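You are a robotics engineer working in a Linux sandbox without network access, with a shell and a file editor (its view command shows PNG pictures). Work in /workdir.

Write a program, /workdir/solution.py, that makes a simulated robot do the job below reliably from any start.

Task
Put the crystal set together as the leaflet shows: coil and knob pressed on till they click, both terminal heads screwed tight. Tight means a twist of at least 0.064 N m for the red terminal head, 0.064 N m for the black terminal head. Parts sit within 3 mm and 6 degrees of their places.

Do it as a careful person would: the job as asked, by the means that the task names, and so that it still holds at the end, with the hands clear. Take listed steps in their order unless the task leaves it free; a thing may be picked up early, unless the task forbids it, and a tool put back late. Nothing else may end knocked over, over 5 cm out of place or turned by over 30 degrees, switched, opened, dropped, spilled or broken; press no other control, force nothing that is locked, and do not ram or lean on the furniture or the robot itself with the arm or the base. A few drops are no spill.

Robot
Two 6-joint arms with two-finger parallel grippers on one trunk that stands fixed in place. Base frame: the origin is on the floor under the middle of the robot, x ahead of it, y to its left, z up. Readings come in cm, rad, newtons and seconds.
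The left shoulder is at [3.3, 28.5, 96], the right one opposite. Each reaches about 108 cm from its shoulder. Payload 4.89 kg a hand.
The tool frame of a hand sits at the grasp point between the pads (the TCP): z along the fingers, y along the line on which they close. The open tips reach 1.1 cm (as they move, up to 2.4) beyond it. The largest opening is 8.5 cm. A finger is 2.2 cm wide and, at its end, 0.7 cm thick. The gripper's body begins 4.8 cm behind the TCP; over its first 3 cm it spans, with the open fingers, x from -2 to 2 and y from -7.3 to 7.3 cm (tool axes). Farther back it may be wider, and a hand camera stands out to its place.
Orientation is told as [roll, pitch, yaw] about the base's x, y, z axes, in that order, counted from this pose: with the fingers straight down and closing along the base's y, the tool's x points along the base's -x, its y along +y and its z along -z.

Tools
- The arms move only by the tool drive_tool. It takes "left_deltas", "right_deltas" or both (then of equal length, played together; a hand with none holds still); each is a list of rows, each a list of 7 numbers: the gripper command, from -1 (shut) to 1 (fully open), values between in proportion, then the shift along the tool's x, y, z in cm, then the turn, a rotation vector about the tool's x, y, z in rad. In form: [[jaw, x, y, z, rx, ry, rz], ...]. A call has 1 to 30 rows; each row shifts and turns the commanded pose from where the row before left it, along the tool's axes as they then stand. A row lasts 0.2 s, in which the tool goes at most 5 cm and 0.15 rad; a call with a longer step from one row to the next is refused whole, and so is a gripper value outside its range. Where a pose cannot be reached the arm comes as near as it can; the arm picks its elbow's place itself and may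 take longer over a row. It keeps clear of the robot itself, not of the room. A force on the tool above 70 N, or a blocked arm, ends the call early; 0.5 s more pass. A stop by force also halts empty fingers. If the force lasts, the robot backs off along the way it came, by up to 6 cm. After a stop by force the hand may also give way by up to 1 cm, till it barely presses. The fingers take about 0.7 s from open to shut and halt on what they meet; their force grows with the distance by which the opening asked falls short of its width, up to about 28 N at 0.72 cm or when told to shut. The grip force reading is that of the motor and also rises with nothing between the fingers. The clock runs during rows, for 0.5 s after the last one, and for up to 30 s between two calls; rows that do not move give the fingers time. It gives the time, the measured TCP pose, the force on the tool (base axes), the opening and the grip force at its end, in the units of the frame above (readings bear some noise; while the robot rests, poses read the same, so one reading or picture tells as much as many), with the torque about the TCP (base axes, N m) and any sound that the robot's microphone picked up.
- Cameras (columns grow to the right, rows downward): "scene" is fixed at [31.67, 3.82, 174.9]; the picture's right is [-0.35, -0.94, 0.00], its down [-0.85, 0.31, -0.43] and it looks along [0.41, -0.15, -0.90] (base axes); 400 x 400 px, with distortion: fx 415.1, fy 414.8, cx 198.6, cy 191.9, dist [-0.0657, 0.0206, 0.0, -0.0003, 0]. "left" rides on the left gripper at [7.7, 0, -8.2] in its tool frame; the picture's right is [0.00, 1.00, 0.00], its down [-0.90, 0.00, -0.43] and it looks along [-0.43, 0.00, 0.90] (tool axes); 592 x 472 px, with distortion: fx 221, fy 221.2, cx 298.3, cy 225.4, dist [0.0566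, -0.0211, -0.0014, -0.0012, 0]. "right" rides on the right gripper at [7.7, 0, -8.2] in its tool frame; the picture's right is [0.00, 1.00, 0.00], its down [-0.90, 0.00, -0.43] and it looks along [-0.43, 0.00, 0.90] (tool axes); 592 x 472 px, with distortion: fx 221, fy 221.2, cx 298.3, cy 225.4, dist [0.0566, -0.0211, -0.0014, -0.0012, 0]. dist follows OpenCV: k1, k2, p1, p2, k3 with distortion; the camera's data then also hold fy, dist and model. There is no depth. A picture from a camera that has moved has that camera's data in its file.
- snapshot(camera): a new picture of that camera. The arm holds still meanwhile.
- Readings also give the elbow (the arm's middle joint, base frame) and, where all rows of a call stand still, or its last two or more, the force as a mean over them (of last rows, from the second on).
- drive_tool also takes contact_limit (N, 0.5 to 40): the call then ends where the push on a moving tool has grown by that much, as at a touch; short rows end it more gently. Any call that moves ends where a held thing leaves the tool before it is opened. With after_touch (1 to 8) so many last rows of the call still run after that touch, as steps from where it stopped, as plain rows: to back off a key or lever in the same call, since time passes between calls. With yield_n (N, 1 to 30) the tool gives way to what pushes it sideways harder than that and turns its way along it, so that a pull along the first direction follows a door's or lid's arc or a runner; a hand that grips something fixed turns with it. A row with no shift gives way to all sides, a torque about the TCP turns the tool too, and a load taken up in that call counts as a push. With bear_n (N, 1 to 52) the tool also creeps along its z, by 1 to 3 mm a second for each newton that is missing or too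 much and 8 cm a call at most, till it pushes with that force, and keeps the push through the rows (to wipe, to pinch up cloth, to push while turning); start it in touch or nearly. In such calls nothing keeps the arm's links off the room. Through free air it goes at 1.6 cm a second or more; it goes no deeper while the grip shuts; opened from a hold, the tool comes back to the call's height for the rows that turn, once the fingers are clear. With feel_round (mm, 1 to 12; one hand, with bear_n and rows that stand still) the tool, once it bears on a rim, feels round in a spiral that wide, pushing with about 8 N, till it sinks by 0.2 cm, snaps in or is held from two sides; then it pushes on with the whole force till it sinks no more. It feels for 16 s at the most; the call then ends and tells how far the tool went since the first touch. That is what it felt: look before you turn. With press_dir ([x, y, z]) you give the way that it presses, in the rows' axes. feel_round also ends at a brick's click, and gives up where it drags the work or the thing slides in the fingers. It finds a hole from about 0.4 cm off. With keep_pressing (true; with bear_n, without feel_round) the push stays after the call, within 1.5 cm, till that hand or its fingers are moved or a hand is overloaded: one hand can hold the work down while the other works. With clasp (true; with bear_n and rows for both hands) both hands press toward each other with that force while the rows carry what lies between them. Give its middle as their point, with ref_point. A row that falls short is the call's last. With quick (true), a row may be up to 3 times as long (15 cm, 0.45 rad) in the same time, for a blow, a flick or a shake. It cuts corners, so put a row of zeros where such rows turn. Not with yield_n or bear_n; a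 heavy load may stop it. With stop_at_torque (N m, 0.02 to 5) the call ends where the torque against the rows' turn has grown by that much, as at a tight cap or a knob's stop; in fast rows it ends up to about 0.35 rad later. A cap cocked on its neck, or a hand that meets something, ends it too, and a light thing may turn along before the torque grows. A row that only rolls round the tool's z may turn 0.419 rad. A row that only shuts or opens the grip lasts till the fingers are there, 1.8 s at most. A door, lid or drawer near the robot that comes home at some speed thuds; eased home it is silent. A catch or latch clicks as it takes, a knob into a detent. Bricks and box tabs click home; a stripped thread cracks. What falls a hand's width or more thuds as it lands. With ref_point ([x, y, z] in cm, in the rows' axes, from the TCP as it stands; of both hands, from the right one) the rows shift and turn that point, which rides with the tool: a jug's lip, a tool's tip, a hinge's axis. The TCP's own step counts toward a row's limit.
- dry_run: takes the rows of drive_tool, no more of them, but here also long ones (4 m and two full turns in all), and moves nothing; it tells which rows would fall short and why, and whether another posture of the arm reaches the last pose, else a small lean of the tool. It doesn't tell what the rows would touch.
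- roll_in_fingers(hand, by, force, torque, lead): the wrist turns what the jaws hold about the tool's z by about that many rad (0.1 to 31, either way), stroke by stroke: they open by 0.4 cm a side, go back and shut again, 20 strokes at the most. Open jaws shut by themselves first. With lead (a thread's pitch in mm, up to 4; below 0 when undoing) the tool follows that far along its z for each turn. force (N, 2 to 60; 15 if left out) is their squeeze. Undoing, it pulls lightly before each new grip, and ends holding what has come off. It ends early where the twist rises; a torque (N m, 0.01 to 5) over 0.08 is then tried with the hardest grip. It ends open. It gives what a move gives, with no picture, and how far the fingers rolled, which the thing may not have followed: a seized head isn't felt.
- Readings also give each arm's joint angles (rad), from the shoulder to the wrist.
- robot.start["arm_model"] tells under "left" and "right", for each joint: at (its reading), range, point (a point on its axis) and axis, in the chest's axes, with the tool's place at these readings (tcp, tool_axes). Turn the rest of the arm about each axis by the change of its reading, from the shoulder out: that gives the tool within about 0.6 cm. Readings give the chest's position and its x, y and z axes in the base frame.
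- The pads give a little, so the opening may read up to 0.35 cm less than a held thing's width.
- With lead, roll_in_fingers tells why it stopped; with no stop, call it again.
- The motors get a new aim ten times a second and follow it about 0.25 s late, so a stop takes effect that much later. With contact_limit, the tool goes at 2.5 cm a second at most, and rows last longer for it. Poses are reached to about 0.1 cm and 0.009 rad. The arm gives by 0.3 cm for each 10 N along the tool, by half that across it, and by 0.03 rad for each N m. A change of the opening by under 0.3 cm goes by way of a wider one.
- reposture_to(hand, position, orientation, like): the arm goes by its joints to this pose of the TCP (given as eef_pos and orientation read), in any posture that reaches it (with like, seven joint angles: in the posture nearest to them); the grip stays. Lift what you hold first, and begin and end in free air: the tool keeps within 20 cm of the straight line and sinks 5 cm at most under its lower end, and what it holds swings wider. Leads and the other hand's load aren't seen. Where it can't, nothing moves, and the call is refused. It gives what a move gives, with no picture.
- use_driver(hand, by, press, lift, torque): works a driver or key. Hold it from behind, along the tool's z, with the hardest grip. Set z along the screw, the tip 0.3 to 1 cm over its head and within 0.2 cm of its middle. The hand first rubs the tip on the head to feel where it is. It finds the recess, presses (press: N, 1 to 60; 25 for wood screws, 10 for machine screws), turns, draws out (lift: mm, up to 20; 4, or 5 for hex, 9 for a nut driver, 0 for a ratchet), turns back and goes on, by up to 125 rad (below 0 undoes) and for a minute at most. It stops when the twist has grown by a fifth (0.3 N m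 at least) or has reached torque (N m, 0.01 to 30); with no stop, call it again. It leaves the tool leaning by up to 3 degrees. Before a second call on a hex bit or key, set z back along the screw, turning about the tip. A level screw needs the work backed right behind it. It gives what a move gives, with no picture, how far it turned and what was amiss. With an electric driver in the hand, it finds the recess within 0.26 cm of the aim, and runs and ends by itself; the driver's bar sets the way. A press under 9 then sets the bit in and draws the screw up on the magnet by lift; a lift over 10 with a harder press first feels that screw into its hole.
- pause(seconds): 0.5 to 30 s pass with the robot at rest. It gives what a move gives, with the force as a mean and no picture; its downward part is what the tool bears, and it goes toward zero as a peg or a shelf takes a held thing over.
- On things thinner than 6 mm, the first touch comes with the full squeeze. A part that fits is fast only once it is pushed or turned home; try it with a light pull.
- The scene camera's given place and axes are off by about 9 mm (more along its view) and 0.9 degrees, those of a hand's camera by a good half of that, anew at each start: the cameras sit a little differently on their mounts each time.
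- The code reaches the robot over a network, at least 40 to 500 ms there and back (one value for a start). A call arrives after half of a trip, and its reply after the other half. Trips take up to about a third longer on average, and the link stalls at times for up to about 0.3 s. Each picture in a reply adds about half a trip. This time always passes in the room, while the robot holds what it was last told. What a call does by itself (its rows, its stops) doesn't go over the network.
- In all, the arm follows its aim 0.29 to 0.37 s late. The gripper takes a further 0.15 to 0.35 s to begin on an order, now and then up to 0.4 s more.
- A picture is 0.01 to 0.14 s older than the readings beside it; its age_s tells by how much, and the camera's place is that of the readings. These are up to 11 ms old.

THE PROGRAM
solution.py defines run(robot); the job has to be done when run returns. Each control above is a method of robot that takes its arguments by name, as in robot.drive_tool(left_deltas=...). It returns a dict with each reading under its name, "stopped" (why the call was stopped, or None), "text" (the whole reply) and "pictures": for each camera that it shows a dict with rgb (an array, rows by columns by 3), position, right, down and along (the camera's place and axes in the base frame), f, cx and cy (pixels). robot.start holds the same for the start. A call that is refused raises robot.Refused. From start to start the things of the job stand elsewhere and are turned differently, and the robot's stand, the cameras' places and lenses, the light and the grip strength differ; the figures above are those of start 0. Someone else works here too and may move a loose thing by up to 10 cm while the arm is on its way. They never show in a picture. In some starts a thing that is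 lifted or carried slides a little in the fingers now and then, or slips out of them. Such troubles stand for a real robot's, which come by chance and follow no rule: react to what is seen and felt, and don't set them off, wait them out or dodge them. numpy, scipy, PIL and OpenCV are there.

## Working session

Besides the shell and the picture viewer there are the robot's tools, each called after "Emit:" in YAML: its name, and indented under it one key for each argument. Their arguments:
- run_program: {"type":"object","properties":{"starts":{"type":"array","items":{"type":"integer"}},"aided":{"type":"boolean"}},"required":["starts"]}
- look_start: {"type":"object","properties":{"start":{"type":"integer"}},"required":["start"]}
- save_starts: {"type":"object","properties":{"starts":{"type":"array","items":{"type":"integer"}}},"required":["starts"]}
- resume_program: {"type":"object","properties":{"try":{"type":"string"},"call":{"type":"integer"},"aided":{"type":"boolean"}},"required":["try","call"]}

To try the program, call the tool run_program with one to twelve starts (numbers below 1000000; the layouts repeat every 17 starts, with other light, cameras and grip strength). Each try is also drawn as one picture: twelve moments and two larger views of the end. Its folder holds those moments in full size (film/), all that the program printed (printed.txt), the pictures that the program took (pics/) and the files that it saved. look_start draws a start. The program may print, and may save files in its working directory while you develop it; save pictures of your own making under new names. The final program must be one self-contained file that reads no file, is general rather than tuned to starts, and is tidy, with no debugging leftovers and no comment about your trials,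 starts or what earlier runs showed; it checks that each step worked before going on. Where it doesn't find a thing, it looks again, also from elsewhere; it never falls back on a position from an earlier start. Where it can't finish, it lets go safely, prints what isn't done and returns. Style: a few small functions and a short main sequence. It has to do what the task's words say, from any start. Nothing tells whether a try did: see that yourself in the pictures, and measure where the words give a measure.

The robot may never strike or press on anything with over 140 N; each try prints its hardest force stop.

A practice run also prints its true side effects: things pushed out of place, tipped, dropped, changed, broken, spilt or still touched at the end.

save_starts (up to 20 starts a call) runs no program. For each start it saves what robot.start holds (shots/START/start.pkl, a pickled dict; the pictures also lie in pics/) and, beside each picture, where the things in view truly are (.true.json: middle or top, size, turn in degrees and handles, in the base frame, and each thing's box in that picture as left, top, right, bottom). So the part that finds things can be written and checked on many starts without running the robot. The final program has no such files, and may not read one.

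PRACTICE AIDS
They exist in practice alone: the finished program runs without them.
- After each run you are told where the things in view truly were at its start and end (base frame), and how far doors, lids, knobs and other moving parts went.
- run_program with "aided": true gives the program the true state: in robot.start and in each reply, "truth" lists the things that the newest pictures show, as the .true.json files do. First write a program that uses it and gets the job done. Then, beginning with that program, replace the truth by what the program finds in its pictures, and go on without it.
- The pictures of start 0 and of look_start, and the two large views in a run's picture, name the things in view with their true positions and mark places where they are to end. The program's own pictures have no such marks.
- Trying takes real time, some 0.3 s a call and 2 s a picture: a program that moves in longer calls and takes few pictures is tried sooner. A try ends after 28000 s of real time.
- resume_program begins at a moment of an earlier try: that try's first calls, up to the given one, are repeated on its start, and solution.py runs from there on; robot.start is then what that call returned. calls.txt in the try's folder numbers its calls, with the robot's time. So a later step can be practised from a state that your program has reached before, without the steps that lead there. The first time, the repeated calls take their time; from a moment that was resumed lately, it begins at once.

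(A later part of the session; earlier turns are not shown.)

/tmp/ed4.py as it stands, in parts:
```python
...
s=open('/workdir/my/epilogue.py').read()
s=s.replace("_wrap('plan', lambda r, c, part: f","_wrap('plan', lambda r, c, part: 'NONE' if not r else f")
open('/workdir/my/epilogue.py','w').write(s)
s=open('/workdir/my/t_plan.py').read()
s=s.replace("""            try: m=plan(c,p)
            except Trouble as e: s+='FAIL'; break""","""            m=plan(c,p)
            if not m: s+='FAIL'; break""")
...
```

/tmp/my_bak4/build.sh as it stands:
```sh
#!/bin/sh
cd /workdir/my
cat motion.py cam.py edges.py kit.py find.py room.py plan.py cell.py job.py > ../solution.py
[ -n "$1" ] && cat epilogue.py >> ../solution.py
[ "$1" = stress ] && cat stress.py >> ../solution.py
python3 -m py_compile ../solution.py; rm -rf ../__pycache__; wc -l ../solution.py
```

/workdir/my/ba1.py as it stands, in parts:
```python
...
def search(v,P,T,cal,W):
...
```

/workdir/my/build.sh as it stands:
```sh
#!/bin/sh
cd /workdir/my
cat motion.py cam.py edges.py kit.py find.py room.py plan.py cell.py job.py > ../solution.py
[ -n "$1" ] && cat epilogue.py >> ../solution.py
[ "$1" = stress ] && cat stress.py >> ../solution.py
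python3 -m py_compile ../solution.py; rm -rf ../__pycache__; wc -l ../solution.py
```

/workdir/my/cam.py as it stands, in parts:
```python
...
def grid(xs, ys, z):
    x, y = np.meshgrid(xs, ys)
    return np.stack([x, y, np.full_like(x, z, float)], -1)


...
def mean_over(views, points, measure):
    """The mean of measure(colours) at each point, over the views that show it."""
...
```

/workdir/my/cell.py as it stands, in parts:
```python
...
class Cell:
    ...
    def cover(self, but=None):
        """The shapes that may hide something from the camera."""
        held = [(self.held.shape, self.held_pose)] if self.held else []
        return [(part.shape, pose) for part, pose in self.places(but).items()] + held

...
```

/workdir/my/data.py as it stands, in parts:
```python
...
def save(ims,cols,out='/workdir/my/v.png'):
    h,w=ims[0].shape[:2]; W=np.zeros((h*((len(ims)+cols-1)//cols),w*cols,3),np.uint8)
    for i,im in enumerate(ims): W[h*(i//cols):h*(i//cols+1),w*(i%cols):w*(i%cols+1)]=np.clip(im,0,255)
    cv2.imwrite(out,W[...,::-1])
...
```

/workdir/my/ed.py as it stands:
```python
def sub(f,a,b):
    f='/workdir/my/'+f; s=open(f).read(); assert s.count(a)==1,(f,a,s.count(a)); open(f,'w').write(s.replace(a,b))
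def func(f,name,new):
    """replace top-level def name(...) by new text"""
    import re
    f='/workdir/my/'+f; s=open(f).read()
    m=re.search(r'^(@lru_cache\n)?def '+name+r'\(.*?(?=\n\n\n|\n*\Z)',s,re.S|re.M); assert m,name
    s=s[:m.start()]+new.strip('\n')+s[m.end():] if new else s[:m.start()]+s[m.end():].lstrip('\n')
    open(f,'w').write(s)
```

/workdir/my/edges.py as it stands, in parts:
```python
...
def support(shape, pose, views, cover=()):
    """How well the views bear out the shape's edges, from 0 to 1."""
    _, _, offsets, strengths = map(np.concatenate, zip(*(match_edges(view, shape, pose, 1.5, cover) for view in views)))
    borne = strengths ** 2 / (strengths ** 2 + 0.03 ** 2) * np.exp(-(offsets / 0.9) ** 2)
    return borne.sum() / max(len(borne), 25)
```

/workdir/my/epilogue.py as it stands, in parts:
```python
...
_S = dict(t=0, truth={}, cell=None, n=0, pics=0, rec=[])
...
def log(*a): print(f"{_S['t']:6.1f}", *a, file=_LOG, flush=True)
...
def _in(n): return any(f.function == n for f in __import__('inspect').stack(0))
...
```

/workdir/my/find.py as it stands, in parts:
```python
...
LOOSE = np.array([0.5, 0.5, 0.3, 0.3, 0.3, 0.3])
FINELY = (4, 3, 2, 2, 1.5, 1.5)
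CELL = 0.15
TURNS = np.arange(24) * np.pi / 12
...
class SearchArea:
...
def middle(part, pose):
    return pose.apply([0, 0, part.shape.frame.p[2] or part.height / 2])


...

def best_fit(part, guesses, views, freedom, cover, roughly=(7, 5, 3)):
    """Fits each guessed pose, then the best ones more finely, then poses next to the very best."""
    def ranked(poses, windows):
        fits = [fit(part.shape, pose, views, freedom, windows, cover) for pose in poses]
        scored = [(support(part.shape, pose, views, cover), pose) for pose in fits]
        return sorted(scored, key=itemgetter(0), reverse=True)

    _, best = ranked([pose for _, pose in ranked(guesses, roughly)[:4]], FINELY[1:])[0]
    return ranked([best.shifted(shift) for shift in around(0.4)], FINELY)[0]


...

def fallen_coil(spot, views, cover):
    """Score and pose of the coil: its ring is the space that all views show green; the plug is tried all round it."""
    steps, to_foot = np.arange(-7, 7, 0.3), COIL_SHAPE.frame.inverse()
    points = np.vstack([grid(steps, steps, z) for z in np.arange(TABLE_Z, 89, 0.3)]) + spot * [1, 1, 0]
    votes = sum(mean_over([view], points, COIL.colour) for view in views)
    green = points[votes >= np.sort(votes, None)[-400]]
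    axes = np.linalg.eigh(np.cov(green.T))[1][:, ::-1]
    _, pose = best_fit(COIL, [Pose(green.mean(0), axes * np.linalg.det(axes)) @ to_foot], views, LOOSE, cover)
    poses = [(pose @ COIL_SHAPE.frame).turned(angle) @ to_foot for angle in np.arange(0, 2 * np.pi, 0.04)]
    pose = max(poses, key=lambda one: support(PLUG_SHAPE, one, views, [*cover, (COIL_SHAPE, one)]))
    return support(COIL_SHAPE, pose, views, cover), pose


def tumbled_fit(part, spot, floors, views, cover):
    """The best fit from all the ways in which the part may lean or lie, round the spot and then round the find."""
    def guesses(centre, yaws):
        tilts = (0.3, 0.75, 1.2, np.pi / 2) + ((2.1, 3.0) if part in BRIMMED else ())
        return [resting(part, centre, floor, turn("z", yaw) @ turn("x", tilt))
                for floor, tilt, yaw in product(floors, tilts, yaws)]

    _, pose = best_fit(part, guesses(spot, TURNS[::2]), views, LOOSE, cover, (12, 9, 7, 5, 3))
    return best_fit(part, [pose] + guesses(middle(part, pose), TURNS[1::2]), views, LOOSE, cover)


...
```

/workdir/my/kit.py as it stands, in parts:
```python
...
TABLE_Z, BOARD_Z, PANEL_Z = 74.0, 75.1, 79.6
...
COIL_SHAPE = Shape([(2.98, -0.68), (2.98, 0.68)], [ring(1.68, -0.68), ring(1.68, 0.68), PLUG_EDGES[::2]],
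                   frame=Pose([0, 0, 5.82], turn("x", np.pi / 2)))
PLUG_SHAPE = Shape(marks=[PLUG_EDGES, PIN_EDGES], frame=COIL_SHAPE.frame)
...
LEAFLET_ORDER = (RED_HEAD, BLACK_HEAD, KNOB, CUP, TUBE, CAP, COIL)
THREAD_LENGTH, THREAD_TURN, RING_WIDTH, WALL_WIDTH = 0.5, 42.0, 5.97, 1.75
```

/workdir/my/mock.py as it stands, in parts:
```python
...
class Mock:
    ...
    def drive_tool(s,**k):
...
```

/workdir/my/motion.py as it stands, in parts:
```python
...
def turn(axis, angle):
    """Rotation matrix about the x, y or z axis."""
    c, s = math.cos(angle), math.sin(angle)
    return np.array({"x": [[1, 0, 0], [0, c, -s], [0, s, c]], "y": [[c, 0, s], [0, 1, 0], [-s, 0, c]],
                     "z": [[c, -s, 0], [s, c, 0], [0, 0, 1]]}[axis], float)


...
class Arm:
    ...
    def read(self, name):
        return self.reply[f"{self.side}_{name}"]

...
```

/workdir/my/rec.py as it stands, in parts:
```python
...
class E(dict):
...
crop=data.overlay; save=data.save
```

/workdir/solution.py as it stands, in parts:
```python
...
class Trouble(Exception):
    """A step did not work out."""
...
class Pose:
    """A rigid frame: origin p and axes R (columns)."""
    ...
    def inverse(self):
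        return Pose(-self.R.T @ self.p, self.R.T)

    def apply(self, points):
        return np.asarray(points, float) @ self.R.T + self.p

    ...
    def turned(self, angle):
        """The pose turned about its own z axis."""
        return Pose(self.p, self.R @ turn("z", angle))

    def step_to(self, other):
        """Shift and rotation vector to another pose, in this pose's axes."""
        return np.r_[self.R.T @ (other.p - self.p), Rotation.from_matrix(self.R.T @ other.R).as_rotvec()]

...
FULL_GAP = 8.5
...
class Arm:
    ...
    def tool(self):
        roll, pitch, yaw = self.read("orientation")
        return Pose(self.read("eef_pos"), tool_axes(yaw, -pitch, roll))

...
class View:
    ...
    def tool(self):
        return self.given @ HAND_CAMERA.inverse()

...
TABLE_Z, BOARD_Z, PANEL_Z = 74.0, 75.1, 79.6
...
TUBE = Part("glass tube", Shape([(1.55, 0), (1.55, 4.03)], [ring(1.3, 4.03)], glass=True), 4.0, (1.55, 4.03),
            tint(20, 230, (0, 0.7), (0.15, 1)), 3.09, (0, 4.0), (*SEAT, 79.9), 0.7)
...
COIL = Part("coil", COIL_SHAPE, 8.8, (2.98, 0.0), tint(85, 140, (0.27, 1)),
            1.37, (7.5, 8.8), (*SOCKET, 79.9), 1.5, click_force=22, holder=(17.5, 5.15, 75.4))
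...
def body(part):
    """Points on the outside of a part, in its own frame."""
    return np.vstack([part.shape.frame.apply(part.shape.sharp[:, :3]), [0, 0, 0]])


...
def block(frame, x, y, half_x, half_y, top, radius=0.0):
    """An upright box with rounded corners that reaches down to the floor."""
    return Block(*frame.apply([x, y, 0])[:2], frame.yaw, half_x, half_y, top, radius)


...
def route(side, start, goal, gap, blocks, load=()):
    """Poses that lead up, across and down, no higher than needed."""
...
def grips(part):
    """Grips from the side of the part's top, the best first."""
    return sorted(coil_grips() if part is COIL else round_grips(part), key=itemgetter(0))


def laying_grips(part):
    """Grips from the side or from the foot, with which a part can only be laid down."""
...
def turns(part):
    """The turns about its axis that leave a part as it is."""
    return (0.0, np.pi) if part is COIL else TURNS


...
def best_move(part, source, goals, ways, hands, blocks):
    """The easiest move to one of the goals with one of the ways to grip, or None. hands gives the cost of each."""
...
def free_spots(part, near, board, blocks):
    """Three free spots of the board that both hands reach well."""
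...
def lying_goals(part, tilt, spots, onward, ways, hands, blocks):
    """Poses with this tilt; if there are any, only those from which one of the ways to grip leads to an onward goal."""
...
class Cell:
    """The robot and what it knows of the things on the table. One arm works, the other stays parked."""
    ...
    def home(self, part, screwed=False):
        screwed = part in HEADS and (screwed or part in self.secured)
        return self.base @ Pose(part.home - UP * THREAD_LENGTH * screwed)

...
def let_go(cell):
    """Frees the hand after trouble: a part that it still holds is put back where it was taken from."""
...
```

```bash
cd /workdir; cat > my/stress2.py <<'E'


# ================= DEV ONLY: repeated drops of one part
import random
ONLY, DROPS = (COIL,), 3
_dropped, _force = [], [0]
_travel = Cell.travel
def _t(s, goal, gap=None, tolerance=1.5):
    if s.held and _dropped.count(s.held) < DROPS and _in('insert'):
        _dropped.append(s.held); arm = s.arm
        rnd = random.Random(int(arm.tool.p[0] * 1000))
        load = s.grip.tool.inverse().apply(body(s.held))
        poses = route(arm.side, arm.aim, goal, arm.gap_asked, s.blocks() + [block(Pose([0, 0, 0]), 0, 0, 199, 199, BOARD_Z + TUBE.height)], load)[:28]
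        k = rnd.randint(1, max(len(poses) // 2, 1)); poses = poses[:k + 5]
        jaw = 2 * (s.grip.width + 0.8) / FULL_GAP - 1
        rows = [[-1.0 if i < k else jaw] + [round(float(v), 5) for v in a.step_to(b)] for i, (a, b) in enumerate(zip([arm.aim] + poses, poses))]
        arm.reply = s.robot.drive_tool(**{arm.side + '_deltas': rows}); arm.aim = arm.tool; arm.gap_asked = s.grip.width + 0.8
        log('!! DROP', s.held.name, k, len(poses)); print('drop', s.held.name); _force[0] = 1
        raise Trouble('dropped')
    _travel(s, goal, gap, tolerance)
Cell.travel = _t
_plan = plan
def plan(c, part):
    if _force[0] and part is COIL and c.loose[part].tilt > 1 and _in('move_on'):
        blocks = c.blocks(part); spots = free_spots(part, c.loose[part].p, c.board, blocks)
        goals = lying_goals(part, np.pi / 2, spots, [c.home(part).turned(t) for t in turns(part)], grips(part), c.hands, blocks)
        lean = (0.7, 0.35, 0.0)[(len(_dropped) + int(c.base.p[0])) % 3]
        ways = [g._replace(cost=20 * abs(g.cost - 4 - lean)) for g in laying_grips(part) if g.width < 3]
        m = best_move(part, c.loose[part], goals, ways, c.hands, blocks); _force[0] = 0
        log('!! FORCED', m and (m.cost, m.grip.cost, lean))
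        if m: return m
    return _plan(c, part)
_put = put_on
def put_on(c, part):
    t = _S['t']
    if part not in ONLY: return
    try: _put(c, part); print('OK', part.name, round(_S['t'] - t))
    except Trouble as e:
        print('FAILED', part.name); log('!! FAILED', part.name); let_go(c); c.loose.pop(part, None)
ATTEMPTS = 20
look_over = lambda c: []
E
sed -i 's/^\[ "\$1" = stress \].*/case "$1" in stress*) cat $1.py >> ..\/solution.py;; esac/' my/build.sh; my/build.sh stress2; cat my/lg my/sh
```

```text
1647 ../solution.py
#!/bin/bash
# lg RUN_DIR [from_t to_t]: compact log
awk -v a=${2:-0} -v b=${3:-99999} '{ if ($3=="support") { n++; last=$0 } else { if ($1+0>=a && $1+0<=b) { if (n==1) print last; print }; n=0 } }' /workdir/runs/$1/log.txt | sed -e 's/terminal head/head/' -e 's/stopped in row/STOP row/' -e 's/(\(right\|left\) hand): //' -e 's/; the commanded pose.*//' -e 's/([0-9.]*s) //' -e 's/<advance\(<put_on\)\?//' -e "s/{'contact_limit': \([0-9.]*\)}/cl\1/" -e "s/'press_dir': ''//" -e 's/the force on the tool changed by as much as was asked/touch/' -e 's/ (t=[0-9.]*)//' -e 's/the \(right\|left\) tool went since the first touch/went/'
#!/bin/bash
# sh RUN name n: key events for one part after its drop
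awk -v n="$2" '$0 ~ "DROP "n {on=1} on && $0 ~ "FAILED "n {print; exit} on' /workdir/runs/$1/log.txt | grep "DROP\|likeliest_pose.*$2\|examine\|fallen_pose\|standing_pose\|>> plan\|TROUBLE in advance\|resight $2\|>> grasp\|>> lower\|colour_share\|SLIDE" | grep -v "snap \|travel<\|TROUBLE in examine" | sed -e 's/terminal head/head/' -e 's/([0-9.]*s) //' -e 's/ (t=[0-9.]*)//' -e 's/ home.*//' -e 's/likeliest_pose/lk/' -e "s/$2 //" | head -${3:-20} | cut -c1-190
```

Emit:
run_program:
  starts: [238,241,246]
  aided: true

```text
start 238: the program ran to its end; ended at 727 s after 292 calls; force stops 0; side effects: none; picture: runs/026_start238/film.png
truly, at the start (base frame, cm): crystal set middle [79.4, 5.5, 78.3], turned 33.0 degrees; crystal cup middle [60.1, 13.5, 76.3], turned -116.0 degrees; glass tube middle [63.1, -14.1, 76.0], turned -86.0 degrees; whisker cap middle [67.4, 13.5, 78.0], turned -44.0 degrees; green ring coil middle [93.1, -10.3, 79.8], turned -44.0 degrees; cream skirted knob middle [87.0, -12.3, 76.1], turned -109.0 degrees; red terminal head middle [52.0, 0.7, 75.9], turned -41.0 degrees; black terminal head middle [61.7, 16.7, 75.9], turned 88.0 degrees; blue t-shirt middle [48.4, 32.6, 78.8]; wash basket middle [47.4, 30.4, 76.5], turned -135.0 degrees; teal job board middle [77.1, -1.6, 75.8], turned -44.0 degrees
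truly, at the end (base frame, cm): crystal set middle [79.4, 5.5, 78.3], turned 33.0 degrees; crystal cup middle [60.1, 13.5, 76.3], turned -116.0 degrees; glass tube middle [63.1, -14.1, 76.0], turned -86.0 degrees; whisker cap middle [67.4, 13.5, 78.0], turned -44.0 degrees; green ring coil middle [80.5, 10.7, 84.3], turned 33.0 degrees; cream skirted knob middle [92.6, -16.1, 76.1], turned -109.0 degrees; red terminal head middle [52.0, 0.7, 75.9], turned -41.0 degrees; black terminal head middle [61.7, 16.7, 75.9], turned 88.0 degrees; blue t-shirt middle [48.4, 32.6, 78.8]; wash basket middle [47.4, 30.4, 76.5], turned -135.0 degrees
drop coil
Trying again: dropped.
drop coil
Trying again: dropped.
drop coil
Trying again: dropped.
OK coil 715
The crystal set is put together.
time 727.2 calls 292 cpu 149

start 241: the program ran to its end; ended at 671 s after 330 calls; force stops 0; side effects: none; picture: runs/026_start241/film.png
truly, at the start (base frame, cm): crystal set middle [77.7, 9.3, 78.3], turned -102.0 degrees; crystal cup middle [61.9, -4.0, 75.2], turned -72.0 degrees; glass tube middle [54.2, 12.2, 77.1], turned 5.0 degrees; whisker cap middle [64.7, 23.7, 78.0], turned -45.0 degrees; green ring coil middle [90.2, -0.4, 79.8], turned -45.0 degrees; cream skirted knob middle [68.7, -7.8, 76.1], turned 180.0 degrees; red terminal head middle [76.3, -12.1, 75.9], turned 44.0 degrees; black terminal head middle [48.8, 19.2, 75.9], turned 176.0 degrees; blue t-shirt middle [44.9, 43.2, 78.8]; wash basket middle [43.8, 41.0, 76.5], turned -135.0 degrees; teal job board middle [74.2, 8.5, 75.8], turned -45.0 degrees; crystal set leaflet middle [97.9, 31.7, 87.3], turned -31.0 degrees; yellow duster middle [66.5, 58.5, 75.8]
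truly, at the end (base frame, cm): crystal set middle [77.7, 9.3, 78.3], turned -102.0 degrees; crystal cup middle [61.9, -4.0, 75.2], turned -72.0 degrees; glass tube middle [54.2, 12.2, 77.1], turned 5.0 degrees; whisker cap middle [64.7, 23.7, 78.0], turned -45.0 degrees; green ring coil middle [80.7, 4.8, 84.3], turned 78.0 degrees; cream skirted knob middle [68.7, -7.8, 76.1], turned 180.0 degrees; red terminal head middle [76.3, -12.1, 75.9], turned 44.0 degrees; black terminal head middle [48.8, 19.2, 75.9], turned 177.0 degrees; blue t-shirt middle [44.9, 43.2, 78.8]; wash basket middle [43.8, 41.0, 76.5], turned -135.0 degrees
drop coil
Trying again: dropped.
Trying again: the coil is not in the hand.
drop coil
Trying again: dropped.
Trying again: the coil has been moved.
drop coil
Trying again: dropped.
OK coil 660
The crystal set is put together.
time 671.2 calls 330 cpu 175

start 246: the program ran to its end; ended at 1732 s after 882 calls; force stops 0; side effects: none; picture: runs/026_start246/film.png
truly, at the start (base frame, cm): crystal set middle [79.1, 0.4, 78.3], turned -46.0 degrees; crystal cup middle [69.5, -2.8, 76.3], turned -178.0 degrees; glass tube middle [56.0, 6.0, 77.1], turned 21.0 degrees; whisker cap middle [68.3, 14.4, 78.0], turned -46.0 degrees; green ring coil middle [93.4, -10.1, 79.8], turned -46.0 degrees; cream skirted knob middle [85.8, -18.4, 76.1], turned -91.0 degrees; red terminal head middle [63.5, 15.4, 75.9], turned -113.0 degrees; black terminal head middle [59.0, -11.0, 74.8], turned 80.0 degrees; blue t-shirt middle [48.4, 32.6, 78.8]; wash basket middle [47.4, 30.4, 76.5], turned -135.0 degrees; teal job board middle [77.6, -1.0, 75.8], turned -46.0 degrees; yellow duster middle [70.0, 47.9, 75.8]
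truly, at the end (base frame, cm): crystal set middle [79.1, 0.4, 78.3], turned -46.0 degrees; crystal cup middle [69.5, -2.8, 76.3], turned -178.0 degrees; glass tube middle [56.0, 6.0, 77.1], turned 21.0 degrees; whisker cap middle [68.3, 14.4, 78.0], turned -46.0 degrees; green ring coil middle [93.3, 0.7, 77.6], turned 137.0 degrees; cream skirted knob middle [85.8, -18.4, 76.1], turned -91.0 degrees; red terminal head middle [63.5, 15.4, 75.9], turned -113.0 degrees; black terminal head middle [59.0, -11.0, 74.8], turned 80.0 degrees; blue t-shirt middle [48.4, 32.6, 78.8]; wash basket middle [47.4, 30.4, 76.5], turned -135.0 degrees
drop coil
Trying again: dropped.
drop coil
Trying again: dropped.
Trying again: the coil is not where it was expected.
Trying again: the coil is not where it was expected.
Trying again: the coil is not where it was expected.
Trying again: the coil is not where it was expected.
Trying again: the coil is not where it was expected.
Trying again: the coil is not where it was expected.
Trying again: the coil is not where it was expected.
Trying again: the coil is not where it was expected.
Trying again: the coil is not where it was expected.
Trying again: the coil is not where it was expected.
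Trying again: the coil is not where it was expected.
Trying again: the coil is not where it was expected.
Trying again: the coil is not where it was expected.
Trying again: the coil is not where it was expected.
Trying again: the coil is not where it was expected.
Trying again: the coil is not where it was expected.
Trying again: the coil is not where it was expected.
Trying again: the coil is not where it was expected.
FAILED coil
The crystal set is put together.
time 1732.0 calls 882 cpu 463
```

```bash
cd /workdir; for r in 238 241; do echo == $r; grep "DROP\|FORCED\|>> examine\|>> plan\|TROUBLE in advance\|set_gap<grasp\|>> lower\|SLIDE\|resight" runs/026_start$r/log.txt | sed -e 's/([0-9.]*s) //' -e 's/ (t=[0-9.]*)//' -e 's/ home.*//' -e 's/ F \[.*gap/ gap/' | grep -v "resight [^c]\|resight cr" | uniq -f1 | cut -c1-170 | awk '!/>> plan/ || ++n%2==0' | head -48; done
```

```text
== 238
  82.4 >> examine coil mid [93.12 -10.26 81.22] foot z 75.40 tilt 0 yaw -44 TRUE [93.1, -10.3, 79.8] yaw -44.0 tilt 0 z [75.4, 84.2]
  82.4 >> plan coil right cost 0.94 grip 0.40 w 5.97 [1.57 0.20 -0.25] [-0.17 -0.14 6.49] goal [80.52 10.74 79.90] tilt 0.0
  85.9 >> resight coil 0.81 1.00
  92.5 #32 r set_gap<grasp<move_on 1  [92.93 -10.22 81.90] [-0.25 -0.20 0.80] gap 5.83 33.8
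  98.3 !! DROP coil 6 11
  98.3 !! TROUBLE in advance dropped
 200.7 >> examine coil mid [84.94 -7.12 75.79] foot z 75.95 tilt 92 yaw 20 TRUE [84.4, -5.9, 75.9] yaw 21.0 tilt 91 z [75.0, 76.8]
 200.7 !! FORCED (np.float64(1.499161948341328), 0.0, 0.0)
 211.5 >> resight coil 0.68 1.00
 217.5 #84 r set_gap<grasp<move_on 1  [85.27 -9.28 77.70] [0.03 0.01 0.14] gap 1.58 33.7
 232.7 >> lower coil off [0.09 0.04 0.02]
 236.6 >> plan coil left cost 11.07 grip 6.00 w 5.97 [1.57 -0.80 0.00] [0.00 1.68 6.36] goal [80.54 10.75 79.90] tilt 0.0
 281.3 >> examine coil mid [61.80 -2.89 75.82] foot z 75.93 tilt 91 yaw 30 TRUE [61.1, -1.6, 75.9] yaw 30.0 tilt 91 z [75.0, 76.8]
 295.2 >> resight coil 0.64 0.92
 302.3 #117 l set_gap<grasp<move_on 1  [62.07 -3.31 77.54] [-0.01 -0.79 2.09] gap 6.01 33.9
 308.8 !! DROP coil 9 14
 308.8 !! TROUBLE in advance dropped
 373.8 >> plan coil right cost 0.40 grip 0.00 w 1.37 [0.00 0.20 0.00] [-0.09 0.00 8.57] goal [80.54 10.75 79.90] tilt 0.0
 413.0 >> examine coil mid [70.80 2.36 80.42] foot z 81.46 tilt 100 yaw -0 TRUE [70.7, 3.7, 80.7] yaw 1.0 tilt 100 z [78.3, 83.0]
 413.0 !! FORCED (np.float64(2.283966251974577), 4.440892098500626e-15, 0.7)
 426.8 >> resight coil 0.73 1.00
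 433.1 #170 r set_gap<grasp<move_on 1  [72.56 2.10 83.17] [-0.19 0.41 1.03] gap 1.53 33.8
 439.9 !! SLIDE coil [0.19 -0.00 -0.70 0.00 0.16 0.00] now [73.37 -14.35 78.21] TRUE [74.9, -15.1, 79.1] yaw -115.0 tilt 91 z [78.2, 80.0]
 448.8 >> lower coil off [0.07 0.01 -0.10]
 482.8 >> examine coil mid [73.67 -14.38 75.81] foot z 75.93 tilt 91 yaw -116 TRUE [75.0, -14.9, 75.9] yaw -115.0 tilt 91 z [75.0, 76.8]
 482.8 >> plan coil left cost 9.16 grip 6.00 w 5.97 [1.57 -0.80 0.00] [0.00 1.68 6.36] goal [80.54 10.75 79.90] tilt 0.0
 493.2 >> resight coil 0.71 0.98
 500.0 #196 l set_gap<grasp<move_on 1  [73.23 -14.12 77.46] [0.00 -0.79 -0.45] gap 6.01 33.6
 505.1 !! DROP coil 2 7
 505.1 !! TROUBLE in advance dropped
 606.7 >> examine coil mid [72.99 -13.25 75.79] foot z 75.93 tilt 91 yaw -114 TRUE [74.2, -13.8, 75.9] yaw -114.0 tilt 91 z [75.0, 76.8]
 606.7 !! FORCED (np.float64(1.6375827628251935), 6.661338147750939e-15, 0.35)
 617.5 >> resight coil 0.71 1.00
 623.5 #249 r set_gap<grasp<move_on 1  [73.44 -15.30 77.99] [-0.01 0.33 -0.00] gap 1.72 33.7
 637.3 >> lower coil off [0.00 -0.06 0.02]
 641.4 >> plan coil left cost 9.92 grip 6.00 w 5.97 [1.57 0.70 0.00] [-0.00 -1.62 6.57] goal [80.55 10.74 79.90] tilt 0.0
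 672.2 >> examine coil mid [75.92 -17.04 75.83] foot z 76.00 tilt 92 yaw -103 TRUE [77.3, -17.3, 75.9] yaw -102.0 tilt 91 z [75.0, 76.8]
 679.3 >> resight coil 0.70 1.00
 686.1 #275 l set_gap<grasp<move_on 1  [74.99 -16.78 77.48] [0.01 0.90 2.92] gap 6.0 33.7
 704.7 >> lower coil off [0.12 0.07 0.77]
 721.5 >> examine coil mid [80.46 10.70 85.72] foot z 79.90 tilt 0 yaw 33 TRUE [80.5, 10.7, 84.3] yaw 33.0 tilt 0 z [79.9, 88.7]
== 241
  72.5 >> examine coil mid [90.20 -0.28 81.22] foot z 75.40 tilt 0 yaw -45 TRUE [90.2, -0.4, 79.8] yaw -45.0 tilt 0 z [75.4, 84.2]
  72.5 >> plan coil right cost 1.00 grip 0.40 w 5.97 [1.57 0.40 0.00] [-0.00 -0.28 6.47] goal [80.73 4.84 79.90] tilt 0.0
  75.1 >> resight coil 0.68 1.00
  80.4 #32 r set_gap<grasp<move_on 1  [90.02 -0.41 82.04] [0.00 -0.40 0.79] gap 5.97 23.0
  84.1 !! DROP coil 1 6
  84.1 !! TROUBLE in advance dropped
 164.4 >> examine coil mid [85.39 -4.30 76.28] foot z 77.25 tilt 100 yaw -46 TRUE [86.3, -3.4, 76.5] yaw -46.0 tilt 100 z [75.0, 78.1]
 164.4 !! FORCED (np.float64(2.8785801178882813), 4.440892098500626e-15, 0.7)
 175.2 >> resight coil 0.55 1.00
 179.7 #84 r set_gap<grasp<move_on 1  [86.62 -6.48 78.31] [-0.09 -0.86 1.25] gap 1.54 22.2
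 184.7 !! TROUBLE in advance the coil is not in the hand
 233.5 >> plan coil right cost 0.35 grip 0.00 w 1.37 [0.00 0.20 0.00] [-0.09 0.00 8.57] goal [80.74 4.84 79.90] tilt 0.0
 269.6 >> examine coil mid [61.58 4.25 75.84] foot z 75.99 tilt 92 yaw 103 TRUE [62.9, 4.5, 75.9] yaw -77.0 tilt 91 z [75.0, 76.8]
 278.4 >> resight coil 0.56 1.00
 283.8 #136 r set_gap<grasp<move_on 1  [61.31 4.28 77.60] [0.01 -0.65 0.21] gap 5.99 22.6
 289.2 !! DROP coil 9 14
 289.2 !! TROUBLE in advance dropped
 335.8 >> plan coil right cost 0.36 grip 0.00 w 1.37 [0.00 0.20 0.00] [-0.09 0.00 8.57] goal [80.72 4.82 79.90] tilt 0.0
 370.7 >> examine coil mid [66.35 3.36 75.85] foot z 75.97 tilt 91 yaw 156 TRUE [66.9, 4.6, 75.9] yaw -26.0 tilt 91 z [75.0, 76.8]
 370.7 !! FORCED (np.float64(1.7827194580233745), 6.661338147750939e-15, 0.35)
 381.1 >> resight coil 0.10 0.06
 381.1 !! TROUBLE in advance the coil has been moved
 466.1 >> examine coil mid [60.26 7.15 75.83] foot z 75.89 tilt 91 yaw 14 TRUE [59.9, 8.5, 75.9] yaw 14.0 tilt 91 z [75.0, 76.8]
 466.1 >> plan coil right cost 7.08 grip 4.00 w 5.97 [1.57 -0.95 0.00] [0.00 1.55 6.93] goal [80.73 4.83 79.90] tilt 0.0
 475.4 >> resight coil 0.71 0.98
 480.5 #234 r set_gap<grasp<move_on 1  [60.37 6.15 77.35] [-0.00 -0.63 1.81] gap 6.0 22.7
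 485.1 !! DROP coil 5 10
 485.1 !! TROUBLE in advance dropped
 564.1 >> examine coil mid [65.37 5.14 75.84] foot z 75.96 tilt 91 yaw 22 TRUE [64.8, 6.4, 75.9] yaw 22.0 tilt 91 z [75.0, 76.8]
 564.1 !! FORCED (np.float64(1.471492349879536), 0.0, 0.0)
 574.3 >> resight coil 0.62 1.00
 578.9 #286 r set_gap<grasp<move_on 1  [64.90 2.96 77.85] [0.02 0.01 -0.27] gap 1.64 22.9
 590.2 >> lower coil off [0.10 0.15 -0.01]
 593.5 >> plan coil right cost 9.54 grip 6.00 w 5.97 [1.57 -0.95 0.00] [0.00 1.74 6.03] goal [80.73 4.83 79.90] tilt 0.0
 612.7 >> examine coil mid [62.09 4.63 75.86] foot z 75.99 tilt 91 yaw 49 TRUE [61.0, 5.5, 75.9] yaw 48.0 tilt 91 z [75.0, 76.8]
 625.7 >> resight coil 0.68 0.85
 631.2 #312 r set_gap<grasp<move_on 1  [62.16 4.39 77.58] [0.01 -0.64 2.42] gap 6.0 23.0
 645.1 >> lower coil off [-0.01 -0.00 0.56]
 665.8 >> examine coil mid [80.75 4.86 85.72] foot z 79.90 tilt 0 yaw -101 TRUE [80.7, 4.8, 84.3] yaw 78.0 tilt 0 z [79.9, 88.7]
```

```bash
cd /workdir; awk '/DROP/{n++} n>=2' runs/026_start246/log.txt | grep "DROP\|likeliest_pose.*coil\|fallen_pose\|standing_pose\|colour_share\|TROUBLE in advance" | sed -e 's/([0-9.]*s) //' -e 's/ (t=[0-9.]*)//' | head -24 | cut -c1-190
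```

```text
 183.0 !! DROP coil 1 6
 183.0 !! TROUBLE in advance dropped
 229.3 >> likeliest_pose coil mid [92.52 1.27 80.92] foot z 75.10 tilt 0 yaw -50 TRUE [93.3, 0.7, 77.6] yaw 137.0 tilt 116 z [74.7, 80.6]
 252.5 >> standing_pose 0.16 coil mid [92.46 1.15 80.92] foot z 75.10 tilt 0 yaw -51
 264.2 >> fallen_pose 0.29 coil mid [94.18 1.85 77.02] foot z 75.53 tilt 75 yaw 9
 264.2 >> standing_pose 0.13 coil mid [92.52 1.43 80.92] foot z 75.10 tilt 0 yaw -44
 264.2 !! TROUBLE in advance the coil is not where it was expected
 317.7 >> likeliest_pose coil mid [96.43 1.94 79.82] foot z 74.00 tilt 0 yaw -52 TRUE [93.3, 0.7, 77.6] yaw 137.0 tilt 116 z [74.7, 80.6]
 340.3 >> standing_pose 0.10 coil mid [96.00 1.91 80.92] foot z 75.10 tilt 0 yaw -46
 355.3 >> fallen_pose 0.28 coil mid [94.18 1.83 77.20] foot z 81.05 tilt 131 yaw 139
 355.3 >> standing_pose 0.10 coil mid [96.28 1.66 79.82] foot z 74.00 tilt 0 yaw -50
 355.3 !! TROUBLE in advance the coil is not where it was expected
 409.9 >> likeliest_pose coil mid [90.49 2.46 80.92] foot z 75.10 tilt 0 yaw -46 TRUE [93.3, 0.7, 77.6] yaw 137.0 tilt 116 z [74.7, 80.6]
 431.9 >> standing_pose 0.12 coil mid [90.49 2.44 80.92] foot z 75.10 tilt 0 yaw -50
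 445.1 >> fallen_pose 0.25 coil mid [94.30 1.89 77.39] foot z 75.33 tilt 69 yaw -179
 445.1 >> standing_pose 0.09 coil mid [90.42 2.78 80.92] foot z 75.10 tilt 0 yaw -41
 445.1 !! TROUBLE in advance the coil is not where it was expected
 495.6 >> likeliest_pose coil mid [92.72 1.28 80.92] foot z 75.10 tilt 0 yaw -54 TRUE [93.3, 0.7, 77.6] yaw 137.0 tilt 116 z [74.7, 80.6]
 514.5 >> standing_pose 0.17 coil mid [92.46 1.17 80.92] foot z 75.10 tilt 0 yaw -51
 526.1 >> fallen_pose 0.27 coil mid [94.22 1.89 77.32] foot z 74.21 tilt 58 yaw -11
 526.1 >> standing_pose 0.13 coil mid [92.30 1.10 80.92] foot z 75.10 tilt 0 yaw -45
 526.1 !! TROUBLE in advance the coil is not where it was expected
 578.7 >> likeliest_pose coil mid [94.80 0.17 80.92] foot z 75.10 tilt 0 yaw -43 TRUE [93.3, 0.7, 77.6] yaw 137.0 tilt 116 z [74.7, 80.6]
 599.1 >> standing_pose 0.11 coil mid [94.09 0.35 80.92] foot z 75.10 tilt 0 yaw -48
```

```bash
cd /workdir; grep -A6 "#84 r" runs/026_start241/log.txt | sed -e 's/ F \[.*gap/ gap/' | cut -c1-150 | head -4; cat > my/c1.py <<'E'
"""All five-view looks at the coil, with truth -> coils.pkl"""
exec(open('/workdir/my/rec.py').read())
import glob
K=[]
for f in sorted(glob.glob('/workdir/runs/02*/log.txt')):
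    run=f.split('/')[-2]; R=None; last=None; seen=[]
    for l in open(f):
        m=re.search(r' snap (\d+) ',l)
        if m: last=int(m[1])
        if '>> fallen_pose' in l and ' coil ' in l:
            R=R or load(run); G=R[last-4:last+1]; T={}
            for e in G: T.update(e['T'])
            t=T.get('coil')
            if not t or 'coil' not in G[0]['places']: continue
            if np.linalg.norm((middle(COIL,Pose(*G[0]['places']['coil']))-t['centre'])[:2])>6: continue
            key=tuple(t['centre']); seen.append(key)
            if seen.count(key)<=2: K.append(dict(run=run,G=[dict(e) for e in G],t=t,score=float(l.split()[4])))
pickle.dump(K,open('/workdir/my/coils.pkl','wb'))
for i,k in enumerate(K): print(i,k['run'][-3:],k['score'],k['t']['tilt'],end='; ')
ims=[]
for k in [k for k in K if k['score']<.42]:
    for e in k['G']: v=E(e)['view']; ims.append(crop(v,[],k['t']['centre'],150,260))
save(ims,5)
E
python3 my/c1.py
```

```text
 179.7 #84 r set_gap<grasp<move_on 1  [86.62 -6.48 78.31] [-0.09 -0.86 1.25] gap 1.54 22.2
 179.7 #85 snap 35 grasp<move_on<advance held [85.36 -4.25 76.41] TRUE [86.0, -3.6, 76.5] yaw -37.0 tilt 99 z [75.0, 78.0] (t=179.7)
 179.7 >> grasp (0.2s) coil mid [85.31 -4.24 76.28] foot z 77.25 tilt 100 yaw 134
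 181.5 #86 r rise<carry<set_down 4  [86.45 -6.60 81.28] [-0.09 -0.85 1.25] gap 1.54 22.6
0 t91 0.22 52; 1 t95 0.25 40; 2 t95 0.24 40; 3 120 0.67 71; 4 122 0.74 91; 5 123 0.37 127; 6 123 0.42 127; 7 123 0.74 91; 8 123 0.77 91; 9 126 0.63 84; 10 126 0.23 84; 11 130 0.71 71; 12 130 0.7 2; 13 130 0.7 3; 14 133 0.73 91; 15 133 0.71 91; 16 221 0.62 91; 17 221 0.6 91; 18 224 0.64 84; 19 224 0.65 84; 20 227 0.64 9; 21 229 0.75 91; 22 232 0.71 91; 23 232 0.7 91; 24 235 0.35 149; 25 235 0.24 149; 26 238 0.75 91; 27 238 0.68 91; 28 238 0.66 100; 29 238 0.72 91; 30 238 0.76 91; 31 238 0.73 91; 32 241 0.64 100; 33 241 0.64 91; 34 241 0.62 91; 35 241 0.68 91; 36 241 0.64 91; 37 241 0.61 91; 38 246 0.67 47; 39 246 0.29 116; 40 246 0.28 116; 
```

View /workdir/my/v.png

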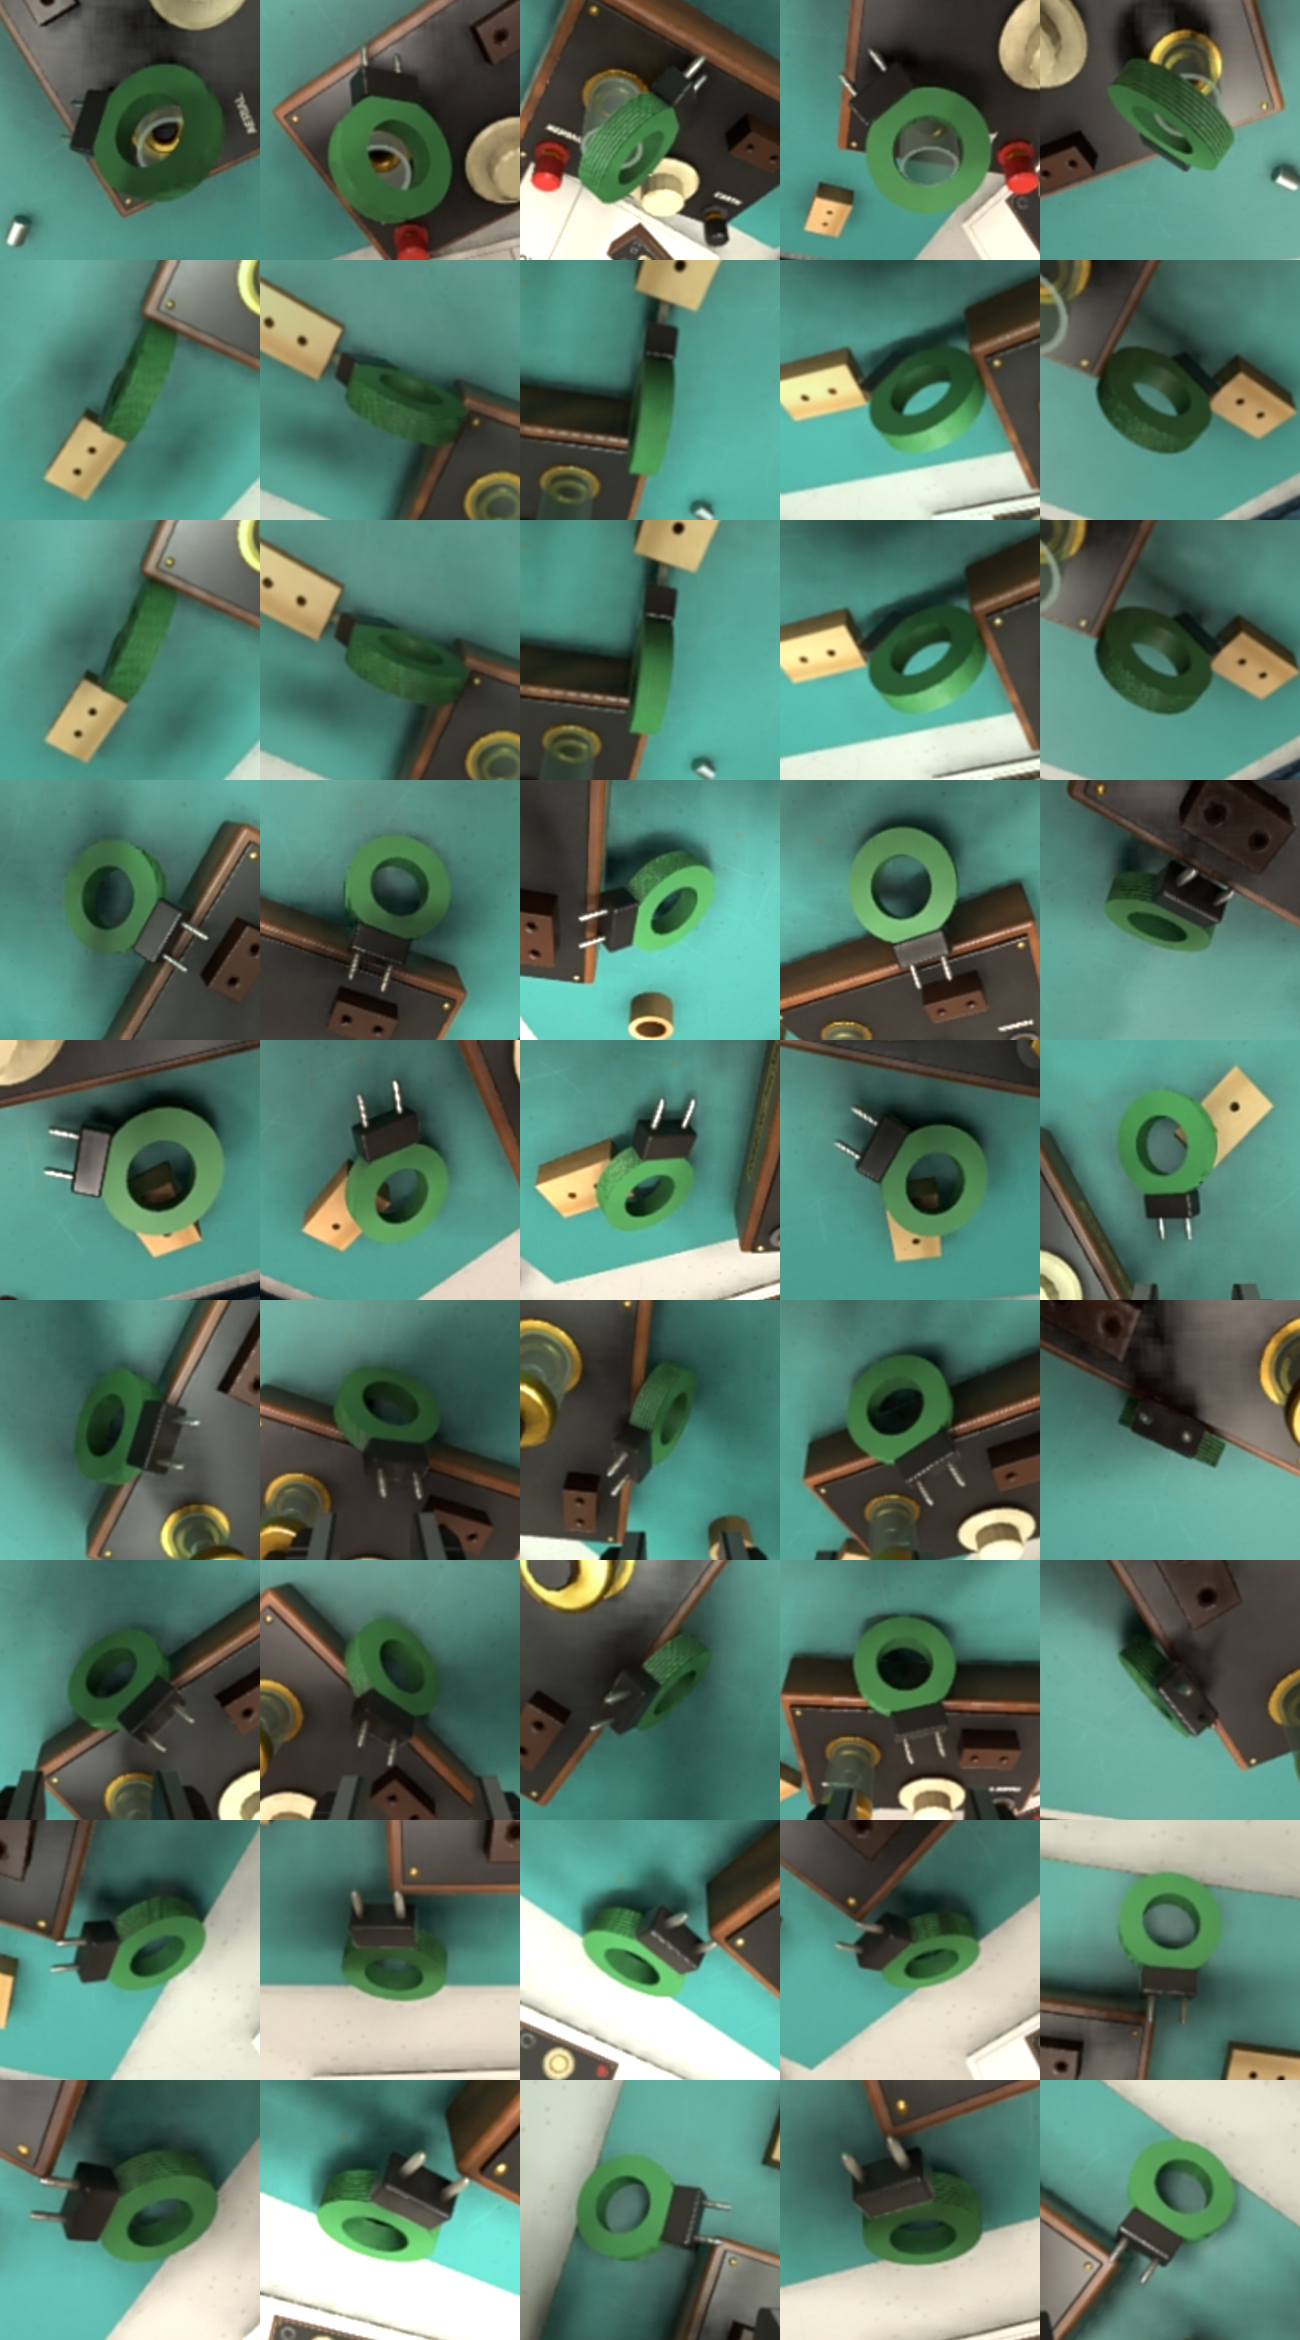

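```bash
cd /workdir; sed -n '/#84 r/,/TROUBLE in adv/p' runs/026_start241/log.txt | grep -o "#[0-9]* r [a-z_<]*\|gap .*" | paste - - | head -4; cat > /tmp/p3.py <<'E'
exec(open('/workdir/my/ed.py').read())
func('find.py','fallen_coil','''
def fallen_coil(spot, views, cover):
    """Score and pose of the coil: its ring is tried at all slants where the views show green, its plug all round it."""
    steps, to_foot = np.arange(-7, 7, 0.3), COIL_SHAPE.frame.inverse()
    points = np.vstack([grid(steps, steps, z) for z in np.arange(TABLE_Z, 89, 0.3)]) + spot * [1, 1, 0]
    votes = sum(mean_over([view], points, COIL.colour) for view in views)
    centre = points[votes >= np.sort(votes, None)[-400]].mean(0)
    slants = [turn("z", yaw) @ turn("x", tilt) for yaw, tilt in product(TURNS[::2], (0.1, 0.5, 0.9, 1.35))]
    _, pose = best_fit(COIL, [Pose(centre, R) @ to_foot for R in slants], views, LOOSE, cover, ROUGHLY)
    poses = [(pose @ COIL_SHAPE.frame).turned(angle) @ to_foot for angle in np.arange(0, 2 * np.pi, 0.04)]
    pose = max(poses, key=lambda one: support(PLUG_SHAPE, one, views, [*cover, (COIL_SHAPE, one)]))
    return support(COIL_SHAPE, pose, views, cover), pose
''')
sub('find.py','FINELY = (4, 3, 2, 2, 1.5, 1.5)','ROUGHLY, FINELY = (12, 9, 7, 5, 3), (4, 3, 2, 2, 1.5, 1.5)')
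sub('find.py','cover, (12, 9, 7, 5, 3))','cover, ROUGHLY)')
sub('find.py','cover, roughly=(7, 5, 3)):','cover, first_windows=ROUGHLY[2:]):')
sub('find.py','ranked(guesses, roughly)','ranked(guesses, first_windows)')
sub('kit.py','5.97, 1.75','5.97, 1.55')
E
python3 /tmp/p3.py; cat > my/c2.py <<'E'
exec(open('/workdir/my/rec.py').read())
K=pickle.load(open('/workdir/my/coils.pkl','rb'))
for i,k in list(enumerate(K))[int(sys.argv[1])::2]:
    G=[E(e) for e in k['G']]; V=[e['view'] for e in G]; PL=G[0]['PL']; t=k['t']; t0=time.time()
    s,p=fallen_coil(middle(COIL,PL[COIL]),V,[(q.shape,z) for q,z in PL.items() if q is not COIL])
    print(f"{i}:{k['score']:.2f}>{s:.2f} e{np.linalg.norm(p.apply([0,0,4.4])-t['centre']):.1f} t{math.degrees(p.tilt)-t['tilt']:.0f}",end='; ')
print(round(time.time()-t0))
E
python3 my/c2.py 0 > /tmp/o0 & python3 my/c2.py 1 > /tmp/o1; wait; cat /tmp/o0 /tmp/o1
```

```text
#84 r set_gap<grasp<move_on	gap 1.54 22.2
#86 r rise<carry<set_down	gap 1.54 22.6
#87 r travel<_t<carry	gap 1.33 22.8
0:0.22>0.65 e0.0 t1; 2:0.24>0.63 e0.1 t1; 4:0.74>0.75 e0.1 t0; 6:0.42>0.69 e0.1 t0; 8:0.77>0.78 e0.1 t0; 10:0.23>0.69 e0.1 t-0; 12:0.70>0.70 e0.0 t-1; 14:0.73>0.72 e0.1 t-0; 16:0.62>0.63 e0.1 t1; 18:0.64>0.65 e0.1 t0; 20:0.64>0.65 e0.1 t1; 22:0.71>0.72 e0.1 t0; 24:0.35>0.58 e0.1 t1; 26:0.75>0.75 e0.1 t1; 28:0.66>0.69 e0.1 t-0; 30:0.76>0.77 e0.1 t0; 32:0.64>0.64 e0.1 t-1; 34:0.62>0.63 e0.1 t-0; 36:0.64>0.65 e0.1 t0; 38:0.67>0.68 e0.1 t-1; 40:0.28>0.64 e0.1 t1; 8
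1:0.25>0.63 e0.1 t2; 3:0.67>0.67 e0.1 t-0; 5:0.37>0.70 e0.1 t0; 7:0.74>0.74 e0.1 t-0; 9:0.63>0.68 e0.1 t-0; 11:0.71>0.69 e0.2 t-3; 13:0.70>0.69 e0.1 t-0; 15:0.71>0.74 e0.1 t0; 17:0.60>0.62 e0.1 t1; 19:0.65>0.65 e0.1 t0; 21:0.75>0.75 e0.1 t-0; 23:0.70>0.69 e0.0 t-0; 25:0.24>0.60 e0.1 t1; 27:0.68>0.68 e0.1 t0; 29:0.72>0.73 e0.1 t0; 31:0.73>0.73 e0.1 t1; 33:0.64>0.65 e0.1 t-0; 35:0.68>0.68 e0.1 t-1; 37:0.61>0.60 e0.1 t0; 39:0.29>0.64 e0.1 t1; 8
```

```bash
cd /workdir; cat > my/c3.py <<'E'
exec(open('/workdir/my/rec.py').read())
import types
K=pickle.load(open('/workdir/my/coils.pkl','rb')); seen=set()
K=[(i,k) for i,k in enumerate(K) if not (tuple(k['t']['centre']) in seen or seen.add(tuple(k['t']['centre'])))]
for i,k in K[int(sys.argv[1])::2]:
    G=[E(e) for e in k['G']]; V=[e['view'] for e in G]; e=G[0]; PL=e['PL']; t=k['t']
    c=Cell.__new__(Cell); c.board=Pose(*e['board']); c.base=e['B']; c.loose=dict(PL); c.fitted=[]; c.held=None; c.secured=set(); c.arm=types.SimpleNamespace(side=e['cam'])
    s,c.loose[COIL]=fallen_coil(middle(COIL,PL[COIL]),V,c.cover(COIL)); s=''; t0=time.time()
    for _ in range(4):
        m=plan(c,COIL)
        if not m: s+='FAIL'; break
        s+=f"{m.side[0]}{m.grip.width:.0f}"+('H' if abs(m.goal.p[2]-COIL.home[2])<.01 else 'L'); c.loose[COIL]=m.goal
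        if s[-1]=='H': break
    print(f"{i}(t{t['tilt']}):{s} {time.time()-t0:.0f}s",end='; ',flush=True)
E
python3 my/c3.py 0 > /tmp/o0 & python3 my/c3.py 1 > /tmp/o1; wait; cat /tmp/o0 /tmp/o1
```

```text
0(t52):l6H 0s; 3(t71):l1H 0s; 5(t127):r6Ll6H 2s; 9(t84):FAIL 1s; 12(t2):r1H 0s; 15(t91):r6H 0s; 18(t84):l2Ll6H 2s; 21(t91):r6H 0s; 23(t91):r6H 0s; 26(t91):r6Ll6H 2s; 28(t100):r6H 0s; 30(t91):l6H 0s; 32(t100):r6Lr6H 2s; 34(t91):r2Lr6H 3s; 36(t91):r6Lr6H 2s; 38(t47):r6H 0s; 1(t40):r1H 0s; 4(t91):r6Ll6H 2s; 7(t91):r6H 0s; 11(t71):r1H 0s; 14(t91):l6Lr6H 1s; 16(t91):r6Ll6H 1s; 20(t9):r6H 0s; 22(t91):r6Lr6H 2s; 24(t149):l6Lr6H 1s; 27(t91):l6H 0s; 29(t91):l6H 0s; 31(t91):l6H 0s; 33(t91):r6H 0s; 35(t91):r6H 0s; 37(t91):r6H 0s; 39(t116):l2Lr6H 2s; 
```

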